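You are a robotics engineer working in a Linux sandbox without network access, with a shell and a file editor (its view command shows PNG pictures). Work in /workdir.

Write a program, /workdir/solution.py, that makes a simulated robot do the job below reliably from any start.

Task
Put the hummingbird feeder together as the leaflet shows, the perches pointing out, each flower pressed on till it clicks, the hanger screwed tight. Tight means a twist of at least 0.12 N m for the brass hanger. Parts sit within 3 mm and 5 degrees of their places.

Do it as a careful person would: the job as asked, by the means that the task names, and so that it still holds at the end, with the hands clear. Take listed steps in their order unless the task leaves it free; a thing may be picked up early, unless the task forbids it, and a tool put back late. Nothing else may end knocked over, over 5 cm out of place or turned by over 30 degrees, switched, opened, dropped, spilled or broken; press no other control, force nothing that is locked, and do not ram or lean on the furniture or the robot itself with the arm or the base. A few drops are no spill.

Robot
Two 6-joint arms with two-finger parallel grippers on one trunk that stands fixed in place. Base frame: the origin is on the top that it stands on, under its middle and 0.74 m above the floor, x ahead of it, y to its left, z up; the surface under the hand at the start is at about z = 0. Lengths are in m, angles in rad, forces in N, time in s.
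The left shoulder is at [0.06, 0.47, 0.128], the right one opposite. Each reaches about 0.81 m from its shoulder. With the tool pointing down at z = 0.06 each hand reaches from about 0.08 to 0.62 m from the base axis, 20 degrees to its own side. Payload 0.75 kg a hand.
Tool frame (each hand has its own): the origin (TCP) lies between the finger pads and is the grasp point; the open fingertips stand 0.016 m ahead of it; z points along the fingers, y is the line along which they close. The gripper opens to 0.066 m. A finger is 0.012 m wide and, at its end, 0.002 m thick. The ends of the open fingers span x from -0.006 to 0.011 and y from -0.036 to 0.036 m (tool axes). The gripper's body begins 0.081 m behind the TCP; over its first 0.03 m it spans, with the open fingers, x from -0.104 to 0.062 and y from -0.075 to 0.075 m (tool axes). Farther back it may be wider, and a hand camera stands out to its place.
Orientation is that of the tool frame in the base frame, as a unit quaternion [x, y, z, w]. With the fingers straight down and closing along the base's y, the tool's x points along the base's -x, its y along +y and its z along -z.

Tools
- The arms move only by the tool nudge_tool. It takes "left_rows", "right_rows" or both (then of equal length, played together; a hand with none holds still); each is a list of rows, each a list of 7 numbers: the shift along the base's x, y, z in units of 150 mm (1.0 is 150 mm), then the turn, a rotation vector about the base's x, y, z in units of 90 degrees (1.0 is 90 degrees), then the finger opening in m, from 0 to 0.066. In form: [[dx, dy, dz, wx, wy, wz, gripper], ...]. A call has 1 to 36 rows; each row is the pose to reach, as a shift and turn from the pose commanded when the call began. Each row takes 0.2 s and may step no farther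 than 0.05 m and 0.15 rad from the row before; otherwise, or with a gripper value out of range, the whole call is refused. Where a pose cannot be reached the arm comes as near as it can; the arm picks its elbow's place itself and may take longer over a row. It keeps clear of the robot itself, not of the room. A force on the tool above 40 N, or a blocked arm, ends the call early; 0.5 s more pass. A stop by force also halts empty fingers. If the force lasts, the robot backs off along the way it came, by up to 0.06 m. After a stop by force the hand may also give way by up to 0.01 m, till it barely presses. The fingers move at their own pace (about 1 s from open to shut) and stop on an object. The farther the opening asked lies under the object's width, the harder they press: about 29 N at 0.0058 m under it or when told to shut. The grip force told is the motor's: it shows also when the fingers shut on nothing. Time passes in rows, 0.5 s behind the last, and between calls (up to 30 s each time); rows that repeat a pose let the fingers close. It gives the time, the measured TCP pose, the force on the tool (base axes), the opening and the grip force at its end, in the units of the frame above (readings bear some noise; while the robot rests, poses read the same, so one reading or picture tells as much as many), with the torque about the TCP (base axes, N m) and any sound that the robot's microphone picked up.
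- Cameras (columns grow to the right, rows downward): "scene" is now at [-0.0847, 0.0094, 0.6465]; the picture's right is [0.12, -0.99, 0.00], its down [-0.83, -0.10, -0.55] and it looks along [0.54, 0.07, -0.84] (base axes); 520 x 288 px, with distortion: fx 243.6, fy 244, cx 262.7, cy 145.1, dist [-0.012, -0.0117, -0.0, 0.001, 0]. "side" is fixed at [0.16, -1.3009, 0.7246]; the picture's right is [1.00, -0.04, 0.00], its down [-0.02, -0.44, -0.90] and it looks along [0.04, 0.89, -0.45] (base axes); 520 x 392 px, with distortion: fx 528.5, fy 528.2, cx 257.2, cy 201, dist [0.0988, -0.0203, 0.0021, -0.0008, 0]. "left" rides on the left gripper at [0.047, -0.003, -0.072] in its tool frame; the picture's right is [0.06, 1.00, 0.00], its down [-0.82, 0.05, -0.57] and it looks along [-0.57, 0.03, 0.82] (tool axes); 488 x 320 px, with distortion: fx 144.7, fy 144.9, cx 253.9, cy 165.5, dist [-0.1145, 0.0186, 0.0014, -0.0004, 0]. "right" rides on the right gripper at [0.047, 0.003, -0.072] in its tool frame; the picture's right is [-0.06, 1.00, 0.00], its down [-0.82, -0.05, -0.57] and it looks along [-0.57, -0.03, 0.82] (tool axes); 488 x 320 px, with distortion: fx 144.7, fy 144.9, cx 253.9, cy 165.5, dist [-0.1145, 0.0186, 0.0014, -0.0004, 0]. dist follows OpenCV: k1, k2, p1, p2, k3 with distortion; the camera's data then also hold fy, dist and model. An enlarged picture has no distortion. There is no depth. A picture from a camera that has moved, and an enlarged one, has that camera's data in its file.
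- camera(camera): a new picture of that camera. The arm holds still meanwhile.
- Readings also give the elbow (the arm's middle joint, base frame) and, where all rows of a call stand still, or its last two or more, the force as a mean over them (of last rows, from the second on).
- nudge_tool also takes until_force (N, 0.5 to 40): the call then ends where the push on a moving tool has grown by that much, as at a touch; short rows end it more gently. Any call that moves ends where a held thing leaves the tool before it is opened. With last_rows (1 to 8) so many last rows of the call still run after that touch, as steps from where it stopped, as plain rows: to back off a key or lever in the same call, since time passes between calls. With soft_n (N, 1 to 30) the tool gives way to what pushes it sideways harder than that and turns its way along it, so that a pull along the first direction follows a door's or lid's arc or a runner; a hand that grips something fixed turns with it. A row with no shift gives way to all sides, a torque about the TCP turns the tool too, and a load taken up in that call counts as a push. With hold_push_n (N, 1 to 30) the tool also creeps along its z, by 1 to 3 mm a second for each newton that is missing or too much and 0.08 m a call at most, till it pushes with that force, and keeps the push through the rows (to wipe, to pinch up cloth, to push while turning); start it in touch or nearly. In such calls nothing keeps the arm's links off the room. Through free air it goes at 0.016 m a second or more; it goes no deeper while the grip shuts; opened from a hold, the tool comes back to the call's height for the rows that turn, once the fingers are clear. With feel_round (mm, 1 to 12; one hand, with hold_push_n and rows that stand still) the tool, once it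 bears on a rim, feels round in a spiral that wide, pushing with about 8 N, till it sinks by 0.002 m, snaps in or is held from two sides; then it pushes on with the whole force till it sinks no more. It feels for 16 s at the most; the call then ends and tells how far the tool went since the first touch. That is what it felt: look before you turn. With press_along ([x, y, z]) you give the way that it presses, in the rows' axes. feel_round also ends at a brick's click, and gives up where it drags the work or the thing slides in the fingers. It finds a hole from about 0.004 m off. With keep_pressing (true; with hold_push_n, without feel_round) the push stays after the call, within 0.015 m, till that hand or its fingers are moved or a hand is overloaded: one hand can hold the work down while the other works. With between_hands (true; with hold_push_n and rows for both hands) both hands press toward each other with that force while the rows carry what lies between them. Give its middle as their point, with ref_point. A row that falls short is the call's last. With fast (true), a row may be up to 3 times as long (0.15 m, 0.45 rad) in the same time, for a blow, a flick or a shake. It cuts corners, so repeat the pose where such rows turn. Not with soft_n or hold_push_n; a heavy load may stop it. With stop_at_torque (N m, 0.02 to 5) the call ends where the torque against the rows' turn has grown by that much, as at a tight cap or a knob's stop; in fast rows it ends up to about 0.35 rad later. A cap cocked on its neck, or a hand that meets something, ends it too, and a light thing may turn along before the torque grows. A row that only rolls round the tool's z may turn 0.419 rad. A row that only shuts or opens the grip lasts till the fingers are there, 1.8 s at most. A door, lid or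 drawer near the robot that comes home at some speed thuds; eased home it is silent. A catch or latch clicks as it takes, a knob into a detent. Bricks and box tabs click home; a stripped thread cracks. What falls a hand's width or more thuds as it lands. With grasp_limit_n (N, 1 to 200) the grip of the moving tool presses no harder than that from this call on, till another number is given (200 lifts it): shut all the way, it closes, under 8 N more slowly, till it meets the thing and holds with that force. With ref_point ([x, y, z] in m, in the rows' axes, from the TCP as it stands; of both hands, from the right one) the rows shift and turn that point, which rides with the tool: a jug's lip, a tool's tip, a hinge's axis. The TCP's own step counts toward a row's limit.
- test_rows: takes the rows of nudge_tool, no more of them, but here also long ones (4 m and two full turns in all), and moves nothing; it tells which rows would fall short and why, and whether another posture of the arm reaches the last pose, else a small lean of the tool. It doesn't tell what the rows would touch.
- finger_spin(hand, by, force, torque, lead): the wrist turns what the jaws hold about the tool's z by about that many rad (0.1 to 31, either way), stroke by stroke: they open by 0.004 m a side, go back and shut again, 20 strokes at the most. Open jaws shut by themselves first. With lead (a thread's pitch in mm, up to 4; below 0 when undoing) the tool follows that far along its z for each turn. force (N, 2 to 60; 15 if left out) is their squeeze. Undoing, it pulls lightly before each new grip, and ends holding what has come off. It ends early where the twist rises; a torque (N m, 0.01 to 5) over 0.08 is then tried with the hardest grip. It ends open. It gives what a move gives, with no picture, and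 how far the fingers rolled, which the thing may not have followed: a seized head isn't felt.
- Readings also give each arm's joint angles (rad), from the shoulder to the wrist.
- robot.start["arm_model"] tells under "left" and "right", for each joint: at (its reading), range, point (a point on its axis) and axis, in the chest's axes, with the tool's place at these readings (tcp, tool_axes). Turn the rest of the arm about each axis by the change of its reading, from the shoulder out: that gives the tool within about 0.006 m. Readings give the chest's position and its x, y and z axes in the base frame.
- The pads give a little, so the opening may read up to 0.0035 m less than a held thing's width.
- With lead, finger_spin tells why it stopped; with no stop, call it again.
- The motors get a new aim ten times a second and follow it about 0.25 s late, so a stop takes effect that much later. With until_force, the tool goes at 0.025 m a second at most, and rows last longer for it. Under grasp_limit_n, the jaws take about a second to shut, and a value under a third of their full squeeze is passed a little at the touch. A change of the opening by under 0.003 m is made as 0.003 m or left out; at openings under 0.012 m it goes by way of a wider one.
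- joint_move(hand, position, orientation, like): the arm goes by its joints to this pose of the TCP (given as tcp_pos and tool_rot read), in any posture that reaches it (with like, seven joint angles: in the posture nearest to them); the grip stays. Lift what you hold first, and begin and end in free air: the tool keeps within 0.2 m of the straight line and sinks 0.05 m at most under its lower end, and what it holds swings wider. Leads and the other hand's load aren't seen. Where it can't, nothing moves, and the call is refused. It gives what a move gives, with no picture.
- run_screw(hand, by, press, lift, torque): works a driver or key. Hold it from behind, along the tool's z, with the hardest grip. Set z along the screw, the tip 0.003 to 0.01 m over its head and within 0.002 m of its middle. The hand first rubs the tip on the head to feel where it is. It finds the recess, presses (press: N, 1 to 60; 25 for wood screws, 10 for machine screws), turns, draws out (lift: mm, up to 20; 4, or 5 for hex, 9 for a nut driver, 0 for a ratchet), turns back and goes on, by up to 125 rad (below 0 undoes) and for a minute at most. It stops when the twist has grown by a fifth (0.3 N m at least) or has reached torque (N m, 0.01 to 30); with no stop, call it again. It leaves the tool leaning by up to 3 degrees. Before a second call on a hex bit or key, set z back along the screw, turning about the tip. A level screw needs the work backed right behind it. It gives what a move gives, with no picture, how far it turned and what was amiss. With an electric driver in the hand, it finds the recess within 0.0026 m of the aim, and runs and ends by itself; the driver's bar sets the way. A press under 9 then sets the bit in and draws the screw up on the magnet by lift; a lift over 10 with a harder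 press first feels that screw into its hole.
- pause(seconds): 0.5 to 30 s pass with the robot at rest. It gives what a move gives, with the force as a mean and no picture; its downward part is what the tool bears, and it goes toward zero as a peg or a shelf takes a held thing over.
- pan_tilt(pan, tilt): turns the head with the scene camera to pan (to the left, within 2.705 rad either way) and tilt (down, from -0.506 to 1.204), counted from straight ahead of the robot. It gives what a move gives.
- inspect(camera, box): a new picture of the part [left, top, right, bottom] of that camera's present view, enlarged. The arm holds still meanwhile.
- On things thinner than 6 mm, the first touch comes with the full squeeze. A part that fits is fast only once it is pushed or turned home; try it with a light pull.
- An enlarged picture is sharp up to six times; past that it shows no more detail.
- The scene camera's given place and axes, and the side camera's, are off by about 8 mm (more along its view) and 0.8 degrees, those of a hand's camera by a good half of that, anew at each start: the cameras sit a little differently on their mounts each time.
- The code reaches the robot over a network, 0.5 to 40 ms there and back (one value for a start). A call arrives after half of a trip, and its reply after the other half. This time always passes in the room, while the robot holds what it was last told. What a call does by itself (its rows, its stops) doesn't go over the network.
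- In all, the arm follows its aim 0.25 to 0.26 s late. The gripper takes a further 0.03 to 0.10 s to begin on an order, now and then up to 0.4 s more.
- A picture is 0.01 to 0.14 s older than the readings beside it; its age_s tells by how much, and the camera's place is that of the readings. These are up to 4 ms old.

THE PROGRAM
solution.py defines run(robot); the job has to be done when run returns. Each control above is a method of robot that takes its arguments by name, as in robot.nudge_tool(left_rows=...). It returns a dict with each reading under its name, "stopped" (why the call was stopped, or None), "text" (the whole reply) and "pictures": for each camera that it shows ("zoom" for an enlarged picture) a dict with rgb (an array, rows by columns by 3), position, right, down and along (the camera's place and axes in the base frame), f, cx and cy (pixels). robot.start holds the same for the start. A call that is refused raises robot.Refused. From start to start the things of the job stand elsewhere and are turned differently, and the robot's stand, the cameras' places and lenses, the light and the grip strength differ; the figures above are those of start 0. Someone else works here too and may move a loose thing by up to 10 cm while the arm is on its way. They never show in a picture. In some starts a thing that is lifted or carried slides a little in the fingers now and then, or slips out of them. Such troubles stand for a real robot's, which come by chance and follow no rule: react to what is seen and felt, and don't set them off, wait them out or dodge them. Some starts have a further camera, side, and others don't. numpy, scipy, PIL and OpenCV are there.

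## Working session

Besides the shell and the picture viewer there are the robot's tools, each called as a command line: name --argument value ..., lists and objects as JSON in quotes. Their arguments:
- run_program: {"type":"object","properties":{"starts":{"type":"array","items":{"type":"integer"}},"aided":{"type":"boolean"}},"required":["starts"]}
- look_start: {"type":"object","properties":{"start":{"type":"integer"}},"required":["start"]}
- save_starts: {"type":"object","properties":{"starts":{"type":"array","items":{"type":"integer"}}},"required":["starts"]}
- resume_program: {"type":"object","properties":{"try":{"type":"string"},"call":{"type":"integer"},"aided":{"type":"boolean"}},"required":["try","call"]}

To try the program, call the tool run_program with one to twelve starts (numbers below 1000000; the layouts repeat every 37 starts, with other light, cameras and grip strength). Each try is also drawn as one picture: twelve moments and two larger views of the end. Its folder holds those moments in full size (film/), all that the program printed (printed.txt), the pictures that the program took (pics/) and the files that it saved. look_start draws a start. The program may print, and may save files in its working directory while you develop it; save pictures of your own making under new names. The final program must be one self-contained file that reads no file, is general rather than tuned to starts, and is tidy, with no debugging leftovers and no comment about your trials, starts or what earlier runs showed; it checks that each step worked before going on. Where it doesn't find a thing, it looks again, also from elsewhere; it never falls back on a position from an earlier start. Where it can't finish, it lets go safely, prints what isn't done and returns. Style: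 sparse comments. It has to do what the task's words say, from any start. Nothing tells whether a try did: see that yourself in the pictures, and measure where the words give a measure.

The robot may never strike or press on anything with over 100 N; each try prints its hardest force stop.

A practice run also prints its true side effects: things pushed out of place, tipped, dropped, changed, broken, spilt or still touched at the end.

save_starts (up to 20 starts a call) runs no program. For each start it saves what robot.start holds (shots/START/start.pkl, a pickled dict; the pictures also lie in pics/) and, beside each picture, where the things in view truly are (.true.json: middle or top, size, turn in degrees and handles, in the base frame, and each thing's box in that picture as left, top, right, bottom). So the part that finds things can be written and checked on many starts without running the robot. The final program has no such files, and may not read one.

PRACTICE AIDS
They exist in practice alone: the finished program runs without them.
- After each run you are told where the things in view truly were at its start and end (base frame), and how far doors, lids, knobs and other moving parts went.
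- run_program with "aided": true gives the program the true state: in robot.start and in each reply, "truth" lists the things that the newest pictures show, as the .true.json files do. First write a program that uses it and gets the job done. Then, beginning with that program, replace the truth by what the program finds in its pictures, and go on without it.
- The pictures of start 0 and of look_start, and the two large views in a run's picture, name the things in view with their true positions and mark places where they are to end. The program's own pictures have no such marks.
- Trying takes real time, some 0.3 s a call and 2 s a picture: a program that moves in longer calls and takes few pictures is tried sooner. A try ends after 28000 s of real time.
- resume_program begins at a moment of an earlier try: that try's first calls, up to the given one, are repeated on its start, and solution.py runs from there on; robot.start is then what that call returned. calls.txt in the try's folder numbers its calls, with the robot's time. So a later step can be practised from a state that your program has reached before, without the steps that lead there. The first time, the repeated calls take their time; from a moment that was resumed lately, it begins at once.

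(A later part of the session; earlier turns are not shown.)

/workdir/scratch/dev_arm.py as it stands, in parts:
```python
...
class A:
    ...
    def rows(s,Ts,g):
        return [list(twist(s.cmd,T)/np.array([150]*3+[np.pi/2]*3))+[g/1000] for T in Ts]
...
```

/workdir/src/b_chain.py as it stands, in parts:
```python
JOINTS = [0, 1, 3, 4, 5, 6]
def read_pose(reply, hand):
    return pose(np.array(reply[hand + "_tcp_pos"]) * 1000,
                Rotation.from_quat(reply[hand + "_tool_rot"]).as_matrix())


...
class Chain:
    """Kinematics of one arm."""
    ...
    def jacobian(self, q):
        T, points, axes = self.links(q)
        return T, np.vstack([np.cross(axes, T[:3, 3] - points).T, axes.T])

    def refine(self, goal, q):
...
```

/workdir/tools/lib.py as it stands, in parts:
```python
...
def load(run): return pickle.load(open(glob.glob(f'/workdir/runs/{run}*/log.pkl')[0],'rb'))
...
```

View /workdir/scratch/a.png

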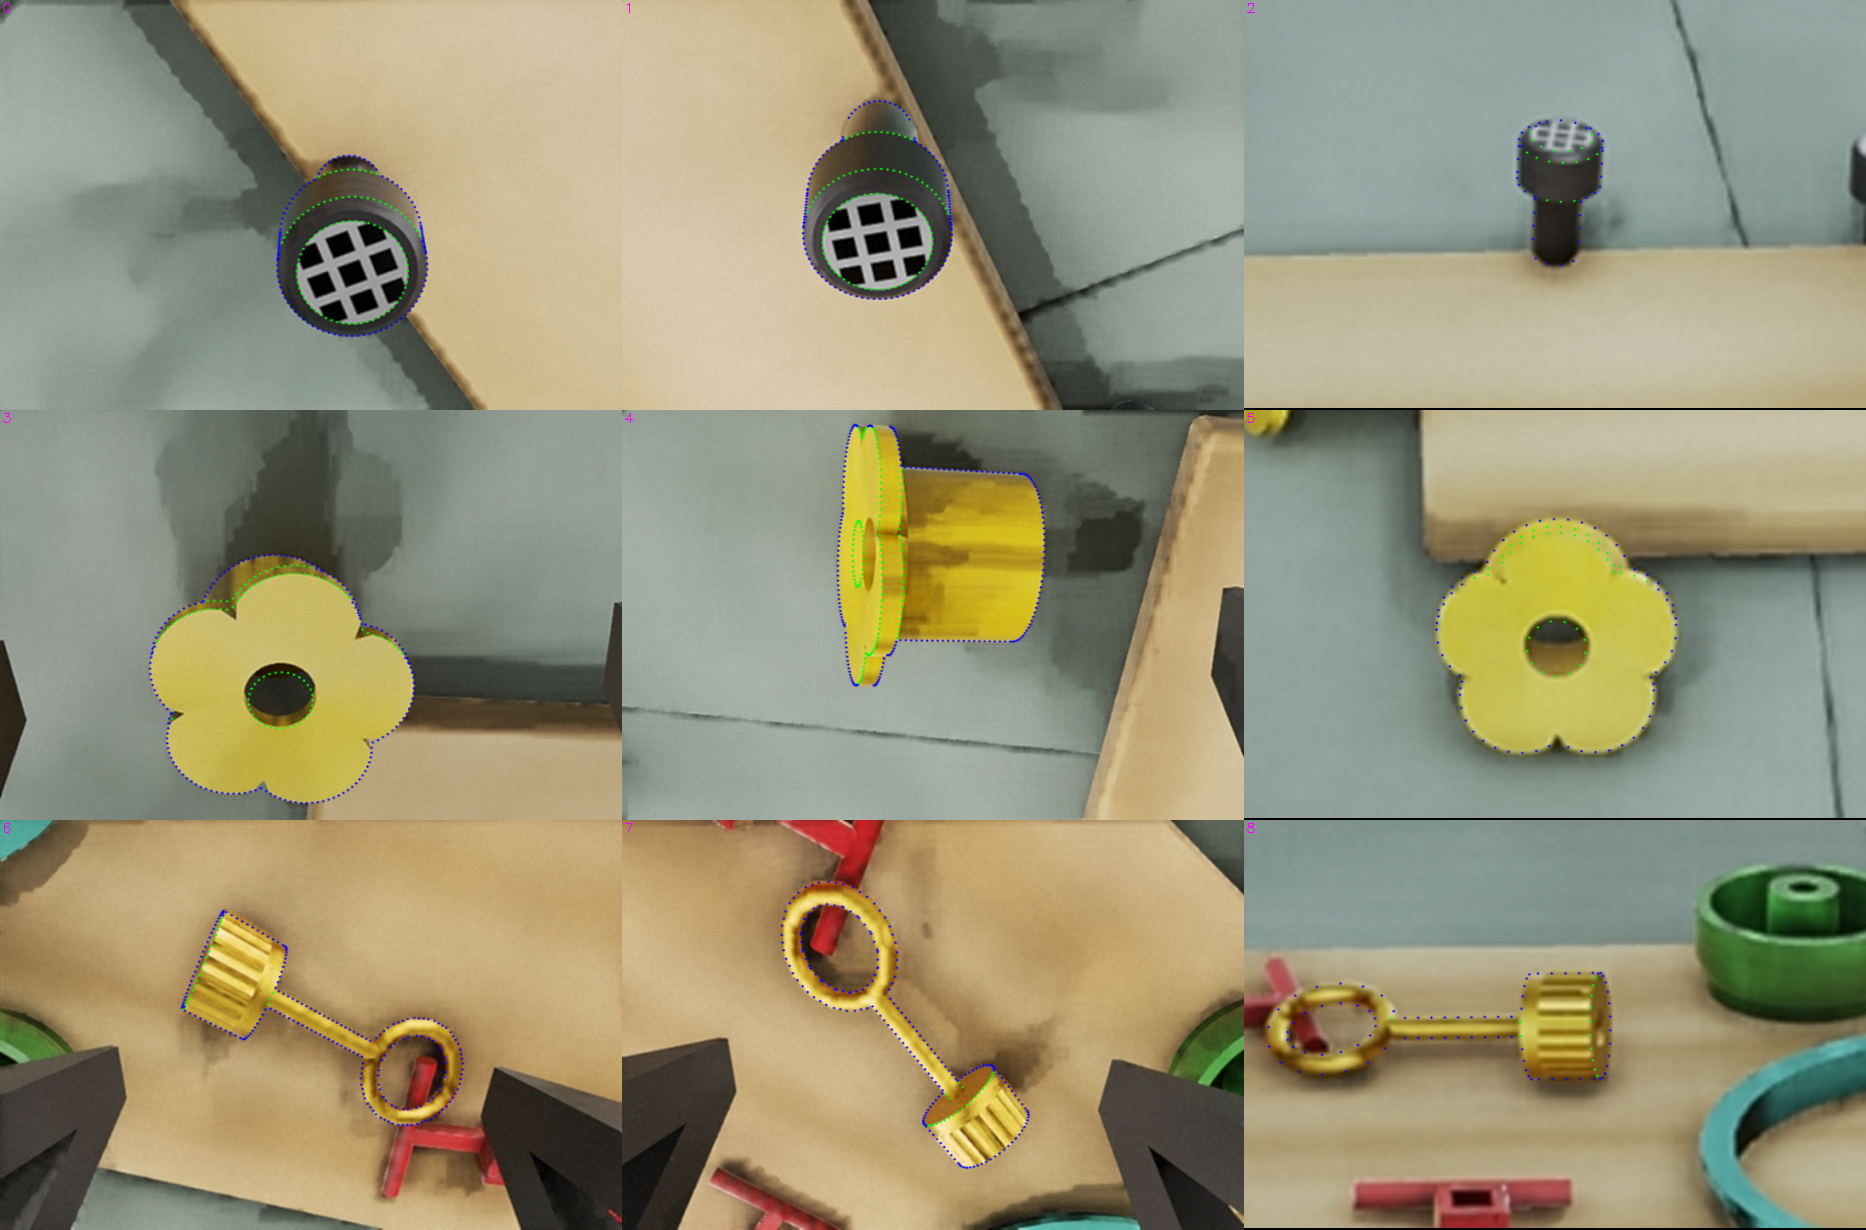

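```bash
cd /workdir
cat > scratch/t1.py <<'EOF'
exec(open('/workdir/tools/lib.py').read())
S,L=load('005')
for h in ('left','right'):
    C=Chain(S,h); prev=C.home; rows=[]
    for e in L:
        if 'pic' in e or e['h']!=h: continue
        r=e['r']; q0=np.array(r[h+'_joint angles'])[JOINTS]
        q=C.refine(read_pose(r,h),q0); qc=C.refine(e['cmd'],q0)
        T,J=C.jacobian(q); tau=J[:3].T@np.array(r[h+'_contact_force'])/1000+J[3:].T@np.array(r[h+'_torque'])
        rows.append((qc-q,qc-prev,tau,q)); prev=qc
    lag,dq,tau,Q=map(np.array,zip(*rows))
    for j in range(6):
        p=dq[:,j]>0.03;m=dq[:,j]<-0.03
        A=np.c_[lag[:,j],np.ones(len(lag))]; k=np.linalg.lstsq(A,tau[:,j],rcond=None)[0]
        print(h,j,'lag+ %.1f sd %.1f  lag- %.1f sd %.1f'%(lag[p,j].mean()*1e3,lag[p,j].std()*1e3,lag[m,j].mean()*1e3,lag[m,j].std()*1e3),'K',k,'res',(A@k-tau[:,j]).std().round(3), 'all',np.percentile(lag[:,j]*1e3,[0,25,50,75,100]))
EOF
python3 scratch/t1.py
```

```text
left 0 lag+ 7.2 sd 8.7  lag- -3.0 sd 10.6 K [-8.58  0.01] res 0.294 all [-28.32  -5.54   2.17  10.23  23.75]
left 1 lag+ 9.1 sd 21.4  lag- -7.2 sd 14.0 K [-9.93  0.18] res 0.609 all [-57.27  -8.51   0.24  11.85  45.81]
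left 2 lag+ 22.7 sd 16.0  lag- 12.8 sd 26.4 K [-14.56   0.34] res 1.528 all [-17.66   3.98  18.24  31.87 106.51]
left 3 lag+ 4.0 sd 15.4  lag- -9.6 sd 20.0 K [-1.23  0.01] res 0.173 all [-31.94 -17.44  -4.24  11.05  27.51]
left 4 lag+ -34.1 sd 25.1  lag- -42.8 sd 23.7 K [-1.93 -0.05] res 0.963 all [-96.59 -58.48 -26.56 -18.37   2.62]
left 5 lag+ 6.9 sd 15.3  lag- 0.9 sd 12.3 K [-0.32 -0.  ] res 0.057 all [-30.52  -6.4    2.44  11.73  39.53]
right 0 lag+ 1.0 sd 12.3  lag- -1.5 sd 9.6 K [-4.45  0.01] res 0.252 all [-24.71  -4.55   0.71   2.75  26.9 ]
right 1 lag+ 4.6 sd 9.2  lag- -19.4 sd 13.9 K [-14.69   0.13] res 0.698 all [-45.43 -18.47  -1.37   3.39  32.4 ]
right 2 lag+ 7.7 sd 12.6  lag- -10.0 sd 13.7 K [-45.46   0.14] res 1.153 all [-44.32  -8.82   0.32   5.39  29.46]
right 3 lag+ 2.3 sd 12.5  lag- 0.6 sd 15.2 K [-2.32  0.01] res 0.17 all [-21.49 -12.08  -3.58  12.79  21.13]
right 4 lag+ -7.9 sd 14.1  lag- -18.0 sd 14.9 K [14.16  0.21] res 0.895 all [-43.12 -23.42  -9.7   -2.17  20.69]
right 5 lag+ 1.9 sd 15.9  lag- -5.2 sd 12.0 K [-1.22  0.01] res 0.072 all [-38.84  -7.97  -1.71   7.02  32.96]
```

```bash
cd /workdir && ls -la . src tools scratch runs && wc -l src/* tools/*
```

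```text
.:
total 56
drwxr-xr-x  9 agent agent  4096 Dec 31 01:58 .
drwxr-xr-x 22 root  root   4096 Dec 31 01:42 ..
drwxr-xr-x  2 agent agent  4096 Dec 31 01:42 pics
drwxr-xr-x  6 agent agent  4096 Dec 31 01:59 runs
drwxr-xr-x  2 agent agent  4096 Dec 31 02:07 scratch
drwxr-xr-x 22 agent agent  4096 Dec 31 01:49 shots
-rw-r--r--  1 agent agent 14246 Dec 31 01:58 solution.py
drwxr-xr-x  2 agent agent  4096 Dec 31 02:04 src
drwxr-xr-x  3 agent agent  4096 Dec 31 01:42 start0
drwxr-xr-x  2 agent agent  4096 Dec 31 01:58 tools

runs:
total 24
drwxr-xr-x 6 agent agent 4096 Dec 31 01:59 .
drwxr-xr-x 9 agent agent 4096 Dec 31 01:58 ..
drwxr-xr-x 3 agent agent 4096 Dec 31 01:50 002_start1
drwxr-xr-x 4 agent agent 4096 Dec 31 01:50 003_start0
drwxr-xr-x 4 agent agent 4096 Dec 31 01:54 004_start0
drwxr-xr-x 4 agent agent 4096 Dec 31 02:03 005_start0

scratch:
total 211356
drwxr-xr-x 2 agent agent     4096 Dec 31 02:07 .
drwxr-xr-x 9 agent agent     4096 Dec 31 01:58 ..
-rw-r--r-- 1 agent agent  2161543 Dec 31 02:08 a.png
-rw-r--r-- 1 agent agent       96 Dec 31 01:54 an1.py
-rw-r--r-- 1 agent agent  2972263 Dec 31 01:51 b.png
-rw-r--r-- 1 agent agent 78273227 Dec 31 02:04 basin_views.pkl
-rw-r--r-- 1 agent agent 65581862 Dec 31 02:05 basin_views2.pkl
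-rw-r--r-- 1 agent agent 65581862 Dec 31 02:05 basin_views3.pkl
-rw-r--r-- 1 agent agent  1784617 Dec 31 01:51 c.png
-rw-r--r-- 1 agent agent     1816 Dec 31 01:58 dev_arm.py
-rw-r--r-- 1 agent agent     1816 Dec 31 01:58 exp.py
-rw-r--r-- 1 agent agent     1450 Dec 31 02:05 fit_arm.py
-rw-r--r-- 1 agent agent     1718 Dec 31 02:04 fit_basin.py
-rw-r--r-- 1 agent agent     1670 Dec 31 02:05 fit_basin2.py
-rw-r--r-- 1 agent agent     1208 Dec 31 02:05 fit_basin3.py
-rw-r--r-- 1 agent agent     2035 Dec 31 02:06 fit_fing.py
-rw-r--r-- 1 agent agent     2194 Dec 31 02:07 fit_fing2.py
-rw-r--r-- 1 agent agent     5074 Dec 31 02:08 fit_parts.py
-rw-r--r-- 1 agent agent      895 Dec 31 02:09 t1.py

src:
total 32
drwxr-xr-x 2 agent agent 4096 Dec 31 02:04 .
drwxr-xr-x 9 agent agent 4096 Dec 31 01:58 ..
-rw-r--r-- 1 agent agent 6188 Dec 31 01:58 a_geo.py
-rw-r--r-- 1 agent agent 2691 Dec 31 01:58 b_chain.py
-rw-r--r-- 1 agent agent 1727 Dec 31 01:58 c_picture.py
-rw-r--r-- 1 agent agent 6069 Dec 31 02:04 d_fit.py

tools:
total 28
drwxr-xr-x 2 agent agent 4096 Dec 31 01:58 .
drwxr-xr-x 9 agent agent 4096 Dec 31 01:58 ..
-rw-r--r-- 1 agent agent  182 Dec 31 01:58 build.py
-rw-r--r-- 1 agent agent 5433 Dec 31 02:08 lib.py
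-rw-r--r-- 1 agent agent  688 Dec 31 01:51 mont.py
-rw-r--r-- 1 agent agent  774 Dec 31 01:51 truth.py
  176 src/a_geo.py
   67 src/b_chain.py
   36 src/c_picture.py
  127 src/d_fit.py
    5 tools/build.py
   88 tools/lib.py
   15 tools/mont.py
   19 tools/truth.py
  533 total
```

```bash
cd /workdir && cat src/a_geo.py src/b_chain.py src/c_picture.py src/d_fit.py
```

```text
import cv2
import numpy as np
from scipy.spatial import ConvexHull
from scipy.spatial.transform import Rotation

X, Y, Z = np.eye(3)
DEG = np.pi / 180


def norm(v):
    return np.linalg.norm(v, axis=-1)


def unit(v):
    v = np.asarray(v, float)
    return v / np.maximum(norm(v), 1e-12)[..., None]


def rot(w):
    return cv2.Rodrigues(np.asarray(w, float))[0]


def rotvec(R):
    return Rotation.from_matrix(R[:3, :3]).as_rotvec()


def pose(p=(0, 0, 0), R=None):
    T = np.eye(4)
    T[:3, 3] = p
    if R is not None:
        T[:3, :3] = R
    return T


def turn(w):
    return pose(R=rot(w))


def inv(T):
    return pose(-T[:3, :3].T @ T[:3, 3], T[:3, :3].T)


def apply(T, P):
    return np.asarray(P, float) @ T[:3, :3].T + T[:3, 3]


def angle(a, b):
    return np.arctan2(norm(np.cross(a, b)), np.dot(a, b))


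def align(a, b):
    """The least rotation that takes direction a to b."""
    return rot(unit(np.cross(a, b)) * angle(a, b))


def heading(a):
    return np.array([np.cos(a), np.sin(a), 0.0])


def wrap(a, period=2 * np.pi):
    return (a + period / 2) % period - period / 2


def frame(z, x):
    z = unit(z)
    y = unit(np.cross(z, x))
    return np.column_stack([np.cross(y, z), y, z])


def along(a, b, step):
    n = max(1, int(norm(b - a) / step))
    return a + (np.arange(n)[:, None] + 0.5) / n * (b - a), np.tile(unit(b - a), (n, 1))


class Tube:
    """A cylinder about the z of its frame, hollow if inner is given."""

    def __init__(self, outer, z0, z1, inner=0.0, at=(0, 0, 0), R=None, solid=True, drawn="tbs"):
        self.outer, self.inner, self.z0, self.z1 = outer, inner, z0, z1
        self.T, self.solid, self.drawn = pose(at, R), solid, drawn
        self.back = inv(self.T)

    def hit(self, eye, dirs, grow=0.0):
        o, d = apply(self.back, eye), dirs @ self.T[:3, :3]
        a = np.maximum(d[:, 0] ** 2 + d[:, 1] ** 2, 1e-12)
        mid = -(d[:, :2] @ o[:2]) / a
        near = o[0] ** 2 + o[1] ** 2 - a * mid ** 2

        def span(r):
            half = np.sqrt(np.maximum(r * r - near, 0) / a)
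            return mid - half, mid + half

        dz = np.where(np.abs(d[:, 2]) < 1e-9, 1e-9, d[:, 2])
        s0, s1 = (self.z0 - grow - o[2]) / dz, (self.z1 + grow - o[2]) / dz
        t0, t1 = span(self.outer + grow)
        t0, t1 = np.maximum(t0, np.minimum(s0, s1)), np.minimum(t1, np.maximum(s0, s1))
        if self.inner:
            h0, h1 = span(self.inner - grow)
            t0 = np.where((t0 >= h0) & (t0 < h1), h1, t0)
        return np.where((t0 < t1) & (t1 > 0), t0, np.inf)

    def distance(self, P):
        Q = apply(self.back, P)
        r = np.hypot(Q[:, 0], Q[:, 1])
        a = np.maximum(r - self.outer, self.inner - r) if self.inner else r - self.outer
        b = np.maximum(Q[:, 2] - self.z1, self.z0 - Q[:, 2])
        return np.hypot(np.maximum(a, 0), np.maximum(b, 0)) + np.minimum(np.maximum(a, b), 0)

    def edges(self, eye, step):
        o, out = apply(self.back, eye), []
        circles = dict(t=(self.outer, self.z1), b=(self.outer, self.z0),
                       T=(self.inner, self.z1), B=(self.inner, self.z0))
        for key, (r, z) in circles.items():
            if key in self.drawn:
                n = max(8, int(2 * np.pi * r / step))
                c, s = np.cos(np.arange(n) * 2 * np.pi / n), np.sin(np.arange(n) * 2 * np.pi / n)
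                out.append((np.column_stack([r * c, r * s, np.full(n, z)]), np.column_stack([-s, c, 0 * c])))
        far = np.hypot(o[0], o[1])
        if "s" in self.drawn and far > self.outer:
            for side in (-1, 1):
                p = self.outer * heading(np.arctan2(o[1], o[0]) + side * np.arccos(self.outer / far))
                out.append(along(p + Z * self.z0, p + Z * self.z1, step))
        return [(apply(self.T, P), D @ self.T[:3, :3].T) for P, D in out]


class Block:
    """The convex hull of some corners."""

    def __init__(self, corners, solid=True, lines=None):
        self.corners, self.solid = np.array(corners, float), solid
        hull = ConvexHull(self.corners)
        self.planes = hull.equations[np.unique(hull.equations.round(5), axis=0, return_index=True)[1]]
        on = np.abs(self.corners @ self.planes[:, :3].T + self.planes[:, 3]) < 1e-3
        self.lines = lines if lines is not None else [
            (i, j) for i in range(len(on)) for j in range(i) if (on[i] & on[j]).sum() > 1]

    def hit(self, eye, dirs, grow=0.0):
        slope = dirs @ self.planes[:, :3].T
        slope = np.where(np.abs(slope) < 1e-9, 1e-9, slope)
        t = (np.reshape(grow, (-1, 1)) - (self.planes[:, :3] @ eye + self.planes[:, 3])) / slope
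        t0, t1 = np.where(slope < 0, t, -np.inf).max(1), np.where(slope > 0, t, np.inf).min(1)
        return np.where((t0 < t1) & (t1 > 0), t0, np.inf)

    def distance(self, P):
        return (P @ self.planes[:, :3].T + self.planes[:, 3]).max(1)

    def edges(self, eye, step):
        return [along(self.corners[i], self.corners[j], step) for i, j in self.lines]


def box(xs, ys, zs, T=np.eye(4), **options):
    return Block(apply(T, [(x, y, z) for x in xs for y in ys for z in zs]), **options)


def first_hit(shapes, eye, dirs, grow=0.0):
    t = np.full(len(dirs), np.inf)
    for shape in shapes:
        if shape.solid:
            t = np.minimum(t, shape.hit(eye, dirs, grow))
    return t


def visible_edges(shapes, eye, step, gap):
    """Edge points, their directions and on which side the background lies (0: on neither)."""
    found = [(P, D, np.full(len(P), k)) for k, shape in enumerate(shapes) for P, D in shape.edges(eye, step)]
    P, D, owner = (np.concatenate(v) for v in zip(*found))
    far, dirs = norm(P - eye), unit(P - eye)
    solid = np.array([shape.solid for shape in shapes])[owner]
    seen = norm(np.cross(dirs, D)) > 0.12
    for k, shape in enumerate(shapes):
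        if shape.solid:
            seen &= shape.hit(eye, dirs, np.where((owner == k) | ~solid, -0.03, 0.03)) > far
    P, D = P[seen], D[seen]
    side = unit(np.cross(D, P - eye)) * gap
    free = np.isinf(first_hit(shapes, eye, unit(np.vstack([P + side, P - side]) - eye))).reshape(2, -1)
    return P, D, free[0].astype(int) - free[1], np.flatnonzero(seen)
JOINTS = [0, 1, 3, 4, 5, 6]


def read_pose(reply, hand):
    return pose(np.array(reply[hand + "_tcp_pos"]) * 1000,
                Rotation.from_quat(reply[hand + "_tool_rot"]).as_matrix())


def twist(A, B):
    """Shift and turn, in base axes, from pose A to pose B."""
    return np.r_[B[:3, 3] - A[:3, 3], rotvec(B[:3, :3] @ A[:3, :3].T)]


class Chain:
    """Kinematics of one arm."""

    def __init__(self, start, hand):
        model = start["arm_model"][hand]
        chest = pose(np.array(start["chest position"]) * 1000, np.array(start["chest axes"]).T)
        self.home = np.array(model["at"])[JOINTS]
        self.low, self.high = np.array(model["range"])[JOINTS].T
        self.points = apply(chest, np.array(model["point"])[JOINTS] * 1000)
        self.axes = unit(np.array(model["axis"])[JOINTS] @ chest[:3, :3].T)
        tool = np.array(model["tool_axes"])
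        self.tool = chest @ pose(np.array(model["tcp"]) * 1000, frame(tool[2], tool[0]))

    def links(self, q):
        T, points, axes = np.eye(4), [], []
        for point, axis, by in zip(self.points, self.axes, q - self.home):
            points.append(apply(T, point))
            axes.append(T[:3, :3] @ axis)
            R = rot(axis * by)
            T = T @ pose(point - R @ point, R)
        return T @ self.tool, np.array(points), np.array(axes)

    def forward(self, q):
        return self.links(q)[0]

    def jacobian(self, q):
        T, points, axes = self.links(q)
        return T, np.vstack([np.cross(axes, T[:3, 3] - points).T, axes.T])

    def refine(self, goal, q):
        for _ in range(40):
            T, J = self.jacobian(q)
            e = twist(T, goal)
            if norm(e[:3]) < 0.005 and norm(e[3:]) < 2e-5:
                return q
            W = np.array([1, 1, 1, 200, 200, 200])
            J = J * W[:, None]
            dq = np.linalg.solve(J.T @ J + 4 * np.eye(6), J.T @ (e * W))
            q = q + dq * min(1, 0.4 / np.abs(dq).max())
        return None

    def inverse(self, goal, margin=0.08):
        """The elbow-up joint angles for a tool pose, or None if it is out of reach."""
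        wrist = apply(goal, apply(inv(self.tool), self.points[4])) - self.points[0]
        was = self.points[4] - self.points[0]
        swing = wrap(np.arctan2(wrist[1], wrist[0]) - np.arctan2(was[1], was[0])) * self.axes[0, 2]
        q = np.array([self.home[0] + swing, 0.2, 1.5, 0, 1.4, 0])
        T, _, axes = self.links(q)
        q[5] = rotvec(goal @ inv(T)) @ axes[5]
        q = self.refine(goal, q)
        if q is None:
            return None
        q[5] = wrap(q[5])
        return q if (q > self.low + margin).all() and (q < self.high - margin).all() else None
class Picture:
    """One picture with its lens; `place` is the camera's pose as the robot tells it."""

    def __init__(self, data):
        self.rgb = np.asarray(data["rgb"])
        self.height, self.width = self.rgb.shape[:2]
        self.f = float(data["f"])
        self.K = np.array([[self.f, 0, data["cx"]], [0, data.get("fy", self.f), data["cy"]], [0, 0, 1]], float)
        self.dist = np.array(data.get("dist", np.zeros(5)), float)
        self.place = pose(np.array(data["position"]) * 1000, frame(data["along"], data["right"]))
        self.smooth = cv2.GaussianBlur(self.rgb.astype(np.float32), (0, 0), 0.7)
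        self.tints = {}

    def project(self, P):
        P = np.atleast_2d(P)
        z = np.maximum(P[:, 2], 0.35 * np.hypot(P[:, 0], P[:, 1]) + 1e-6)
        x, y = P[:, 0] / z, P[:, 1] / z
        if self.dist.any():
            k1, k2, p1, p2, k3 = self.dist
            r = x * x + y * y
            x, y = x * k + 2 * p1 * x * y + p2 * (r + 2 * x * x), y * k + 2 * p2 * x * y + p1 * (r + 2 * y * y)
        return np.column_stack([x * self.K[0, 0] + self.K[0, 2], y * self.K[1, 1] + self.K[1, 2]])

    def rays(self, uv):
        uv = np.asarray(uv, float).reshape(-1, 1, 2)
        xy = cv2.undistortPointsIter(uv, self.K, self.dist, None, None, (cv2.TERM_CRITERIA_COUNT, 30, 0))[:, 0]
        return unit(np.column_stack([xy, np.ones(len(xy))]))

    def shows(self, uv, border=0):
        return ((uv >= border) & (uv <= np.array([self.width, self.height]) - 1 - border)).all(1)


def sample(image, uv):
    uv = np.asarray(uv, np.float32)
    return cv2.remap(image, uv[..., 0], uv[..., 1], cv2.INTER_LINEAR, borderMode=cv2.BORDER_REPLICATE)
def ramp(v, lo, hi):
    return np.clip((v - lo) / (hi - lo), 0, 1)


def tint(pic, name):
    """How well each pixel suits a part's colour, from 0 to 1."""
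    if name not in pic.tints:
        h, s, v = np.moveaxis(cv2.cvtColor(pic.smooth / 255, cv2.COLOR_RGB2HSV), 2, 0)

        def hue(mid, full, none):
            return ramp(np.abs(wrap(h - mid, 360)), none, full)

        if name == "red":
            out = hue(-8, 15, 23) * ramp(s, 0.15, 0.35) * ramp(v, 0.05, 0.12)
        elif name == "yellow":
            out = hue(52, 12, 20) * ramp(s, 0.42, 0.62) * ramp(v, 0.1, 0.25)
        elif name == "brass":
            out = hue(45, 14, 24) * ramp(s, 0.48, 0.68) * ramp(v, 0.08, 0.2)
        elif name == "green":
            out = hue(112, 30, 45) * ramp(s, 0.25, 0.42)
        elif name == "teal":
            out = hue(174, 14, 26) * ramp(s, 0.25, 0.45) * ramp(v, 0.1, 0.25)
        elif name == "dark":
            out = ramp(v, 0.5, 0.2) * ramp(s * v, 0.16, 0.08)
        else:
            out = ramp(pic.smooth.min(2) / 255, 0.3, 1.0) * 2.5
        pic.tints[name] = out.astype(np.float32)
    return pic.tints[name]


class Outline:
    """The edges of a model that a picture should show, with the model at T in the camera's frame."""

    def __init__(self, pic, shapes, T, hidden=(), spacing=4.0):
        eye = inv(T)[:3, 3]
        pixel = norm(eye) / pic.f
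        P, D, side, index = visible_edges(shapes, eye, spacing * pixel, 1.5 * pixel)
        Q, D = apply(T, P), D @ T[:3, :3].T
        uv = pic.project(Q)
        keep = pic.shows(uv, 3) & (Q[:, 2] > 15)
        self.whole = max(1, int((side != 0).sum()))
        for others, place, grow in hidden:
            back = inv(place)
            keep &= first_hit(others, back[:3, 3], unit(Q) @ back[:3, :3].T, grow) > norm(Q)
        P, Q, D, uv, side = P[keep], Q[keep], D[keep], uv[keep], side[keep]
        self.P, self.uv, self.outer, self.index = P, uv, side != 0, index[keep]
        self.tangent = unit(pic.project(Q + 0.05 * D) - uv)
        away = pic.project(Q + 0.05 * unit(np.cross(D, Q)) * np.where(side < 0, -1, 1)[:, None]) - uv
        self.normal = self.tangent[:, ::-1] * [1, -1]
        self.normal *= np.sign((self.normal * away).sum(1))[:, None]

    def peaks(self, pic, colour, reach):
        """The places and strengths of the best steps in the picture across each edge point."""
        s = np.arange(-reach - 3, reach + 4)
        grid = self.uv[:, None] + s[None, :, None] * self.normal[:, None]
        line = sum(sample(pic.smooth, grid + k * self.tangent[:, None]) for k in (-1.3, 0, 1.3)) / 3
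        step = norm(line[:, 2:] - line[:, :-2])
        a, b, c = step[:, 1:-3], step[:, 2:-2], step[:, 3:-1]
        strength = np.where((b >= a) & (b > c), b * b / (b * b + 14.0 ** 2), 0)
        place = s[3:-3] + 0.5 * (a - c) / np.minimum(a - 2 * b + c, -1e-6) * (strength > 0)
        own = sample(tint(pic, colour), grid)
        drop = ramp(own[:, 1:-5] - own[:, 5:-1], -0.02, 0.2)
        strength = strength * np.where(self.outer[:, None], 0.08 + drop, 0.6)
        best = np.argsort(-strength, 1)[:, :6]
        return np.take_along_axis(place, best, 1), np.take_along_axis(strength, best, 1)


def nudged(T, d):
    """T shifted and turned by d, in its own axes."""
    return T @ pose(d[:3], rot(d[3:]))


def slopes(pic, T, P, normal):
    """Pixels across each edge for a shift and turn of the model in its own axes."""
    Q = apply(T, P)
    uv = pic.project(Q)
    G = np.column_stack([((pic.project(Q + 0.01 * axis) - uv) * normal).sum(1) for axis in T[:3, :3].T]) * 100
    return uv, np.hstack([G, np.cross(P, G)])


def assign(place, strength, at, blur):
    share = strength * np.exp(-0.5 * ((place - at[:, None]) / blur) ** 2)
    total = share.sum(1) + 1e-9
    return (share * place).sum(1) / total, total / (total + 0.15) * np.minimum(1, total + 0.3)


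def fit(pic, shapes, colour, T, reach, prior=None, hidden=()):
    """Pull the model's edges onto the picture's. Gives its pose and the share of its outline that was met.

    A prior is a pose and the weights of six deviations from it."""
    score = 0.0
    for span, blurs in ((reach, np.geomspace(reach / 2, 2, 6)), (5, (2, 1.5, 1.2, 1, 1)), (3, (1, 0.8, 0.8))):
        line = Outline(pic, shapes, T, hidden)
        if len(line.P) < 12:
            return T, 0.0
        place, strength = line.peaks(pic, colour, int(span))
        for blur in blurs:
            uv, J = slopes(pic, T, line.P, line.normal)
            at = ((uv - line.uv) * line.normal).sum(1)
            goal, weight = assign(place, strength, at, blur)
            weight = weight * min(1, 80 / len(weight)) / (0.5 * blur) ** 2
            H = J.T @ (J * weight[:, None]) + np.diag([0.02] * 3 + [30] * 3)
            g = J.T @ (weight * (goal - at))
            if prior is not None:
                off = inv(T) @ prior[0]
                H, g = H + prior[1], g + prior[1] @ np.r_[off[:3, 3], rotvec(off)]
            T = nudged(T, np.linalg.solve(H, g))
        met = np.minimum(1, (strength * np.exp(-0.5 * ((place - at[:, None]) / 1.2) ** 2)).max(1) / 0.6)
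        score = met[line.outer].mean() if line.outer.any() else 0.0
    return T, score


def slide(pic, shapes, colour, T, reach, hidden=()):
    """Swing the model across the picture to where its outline suits the colour best."""
    line = Outline(pic, shapes, T, hidden, spacing=6.0)
    if line.outer.sum() < 8:
        return T, 0.0
    uv, normal = line.uv[line.outer], line.normal[line.outer]
    stride = max(1.5, reach / 14)
    own = cv2.GaussianBlur(tint(pic, colour), (0, 0), stride * 0.7)
    s = np.arange(-14, 15) * stride
    shifts = np.stack(np.meshgrid(s, s), -1).reshape(-1, 1, 2)
    step = sample(own, uv + shifts - 1.5 * stride * normal) - sample(own, uv + shifts + 1.5 * stride * normal)
    score = np.clip(step, -0.2, 0.6).mean(1) / 0.6
    best = np.argmax(score * (1 - 0.1 * (norm(shifts[:, 0]) / reach) ** 2))
    a, b = pic.rays([uv.mean(0), uv.mean(0) + shifts[best, 0]])
    return pose(R=align(a, b)) @ T, score[best]
```

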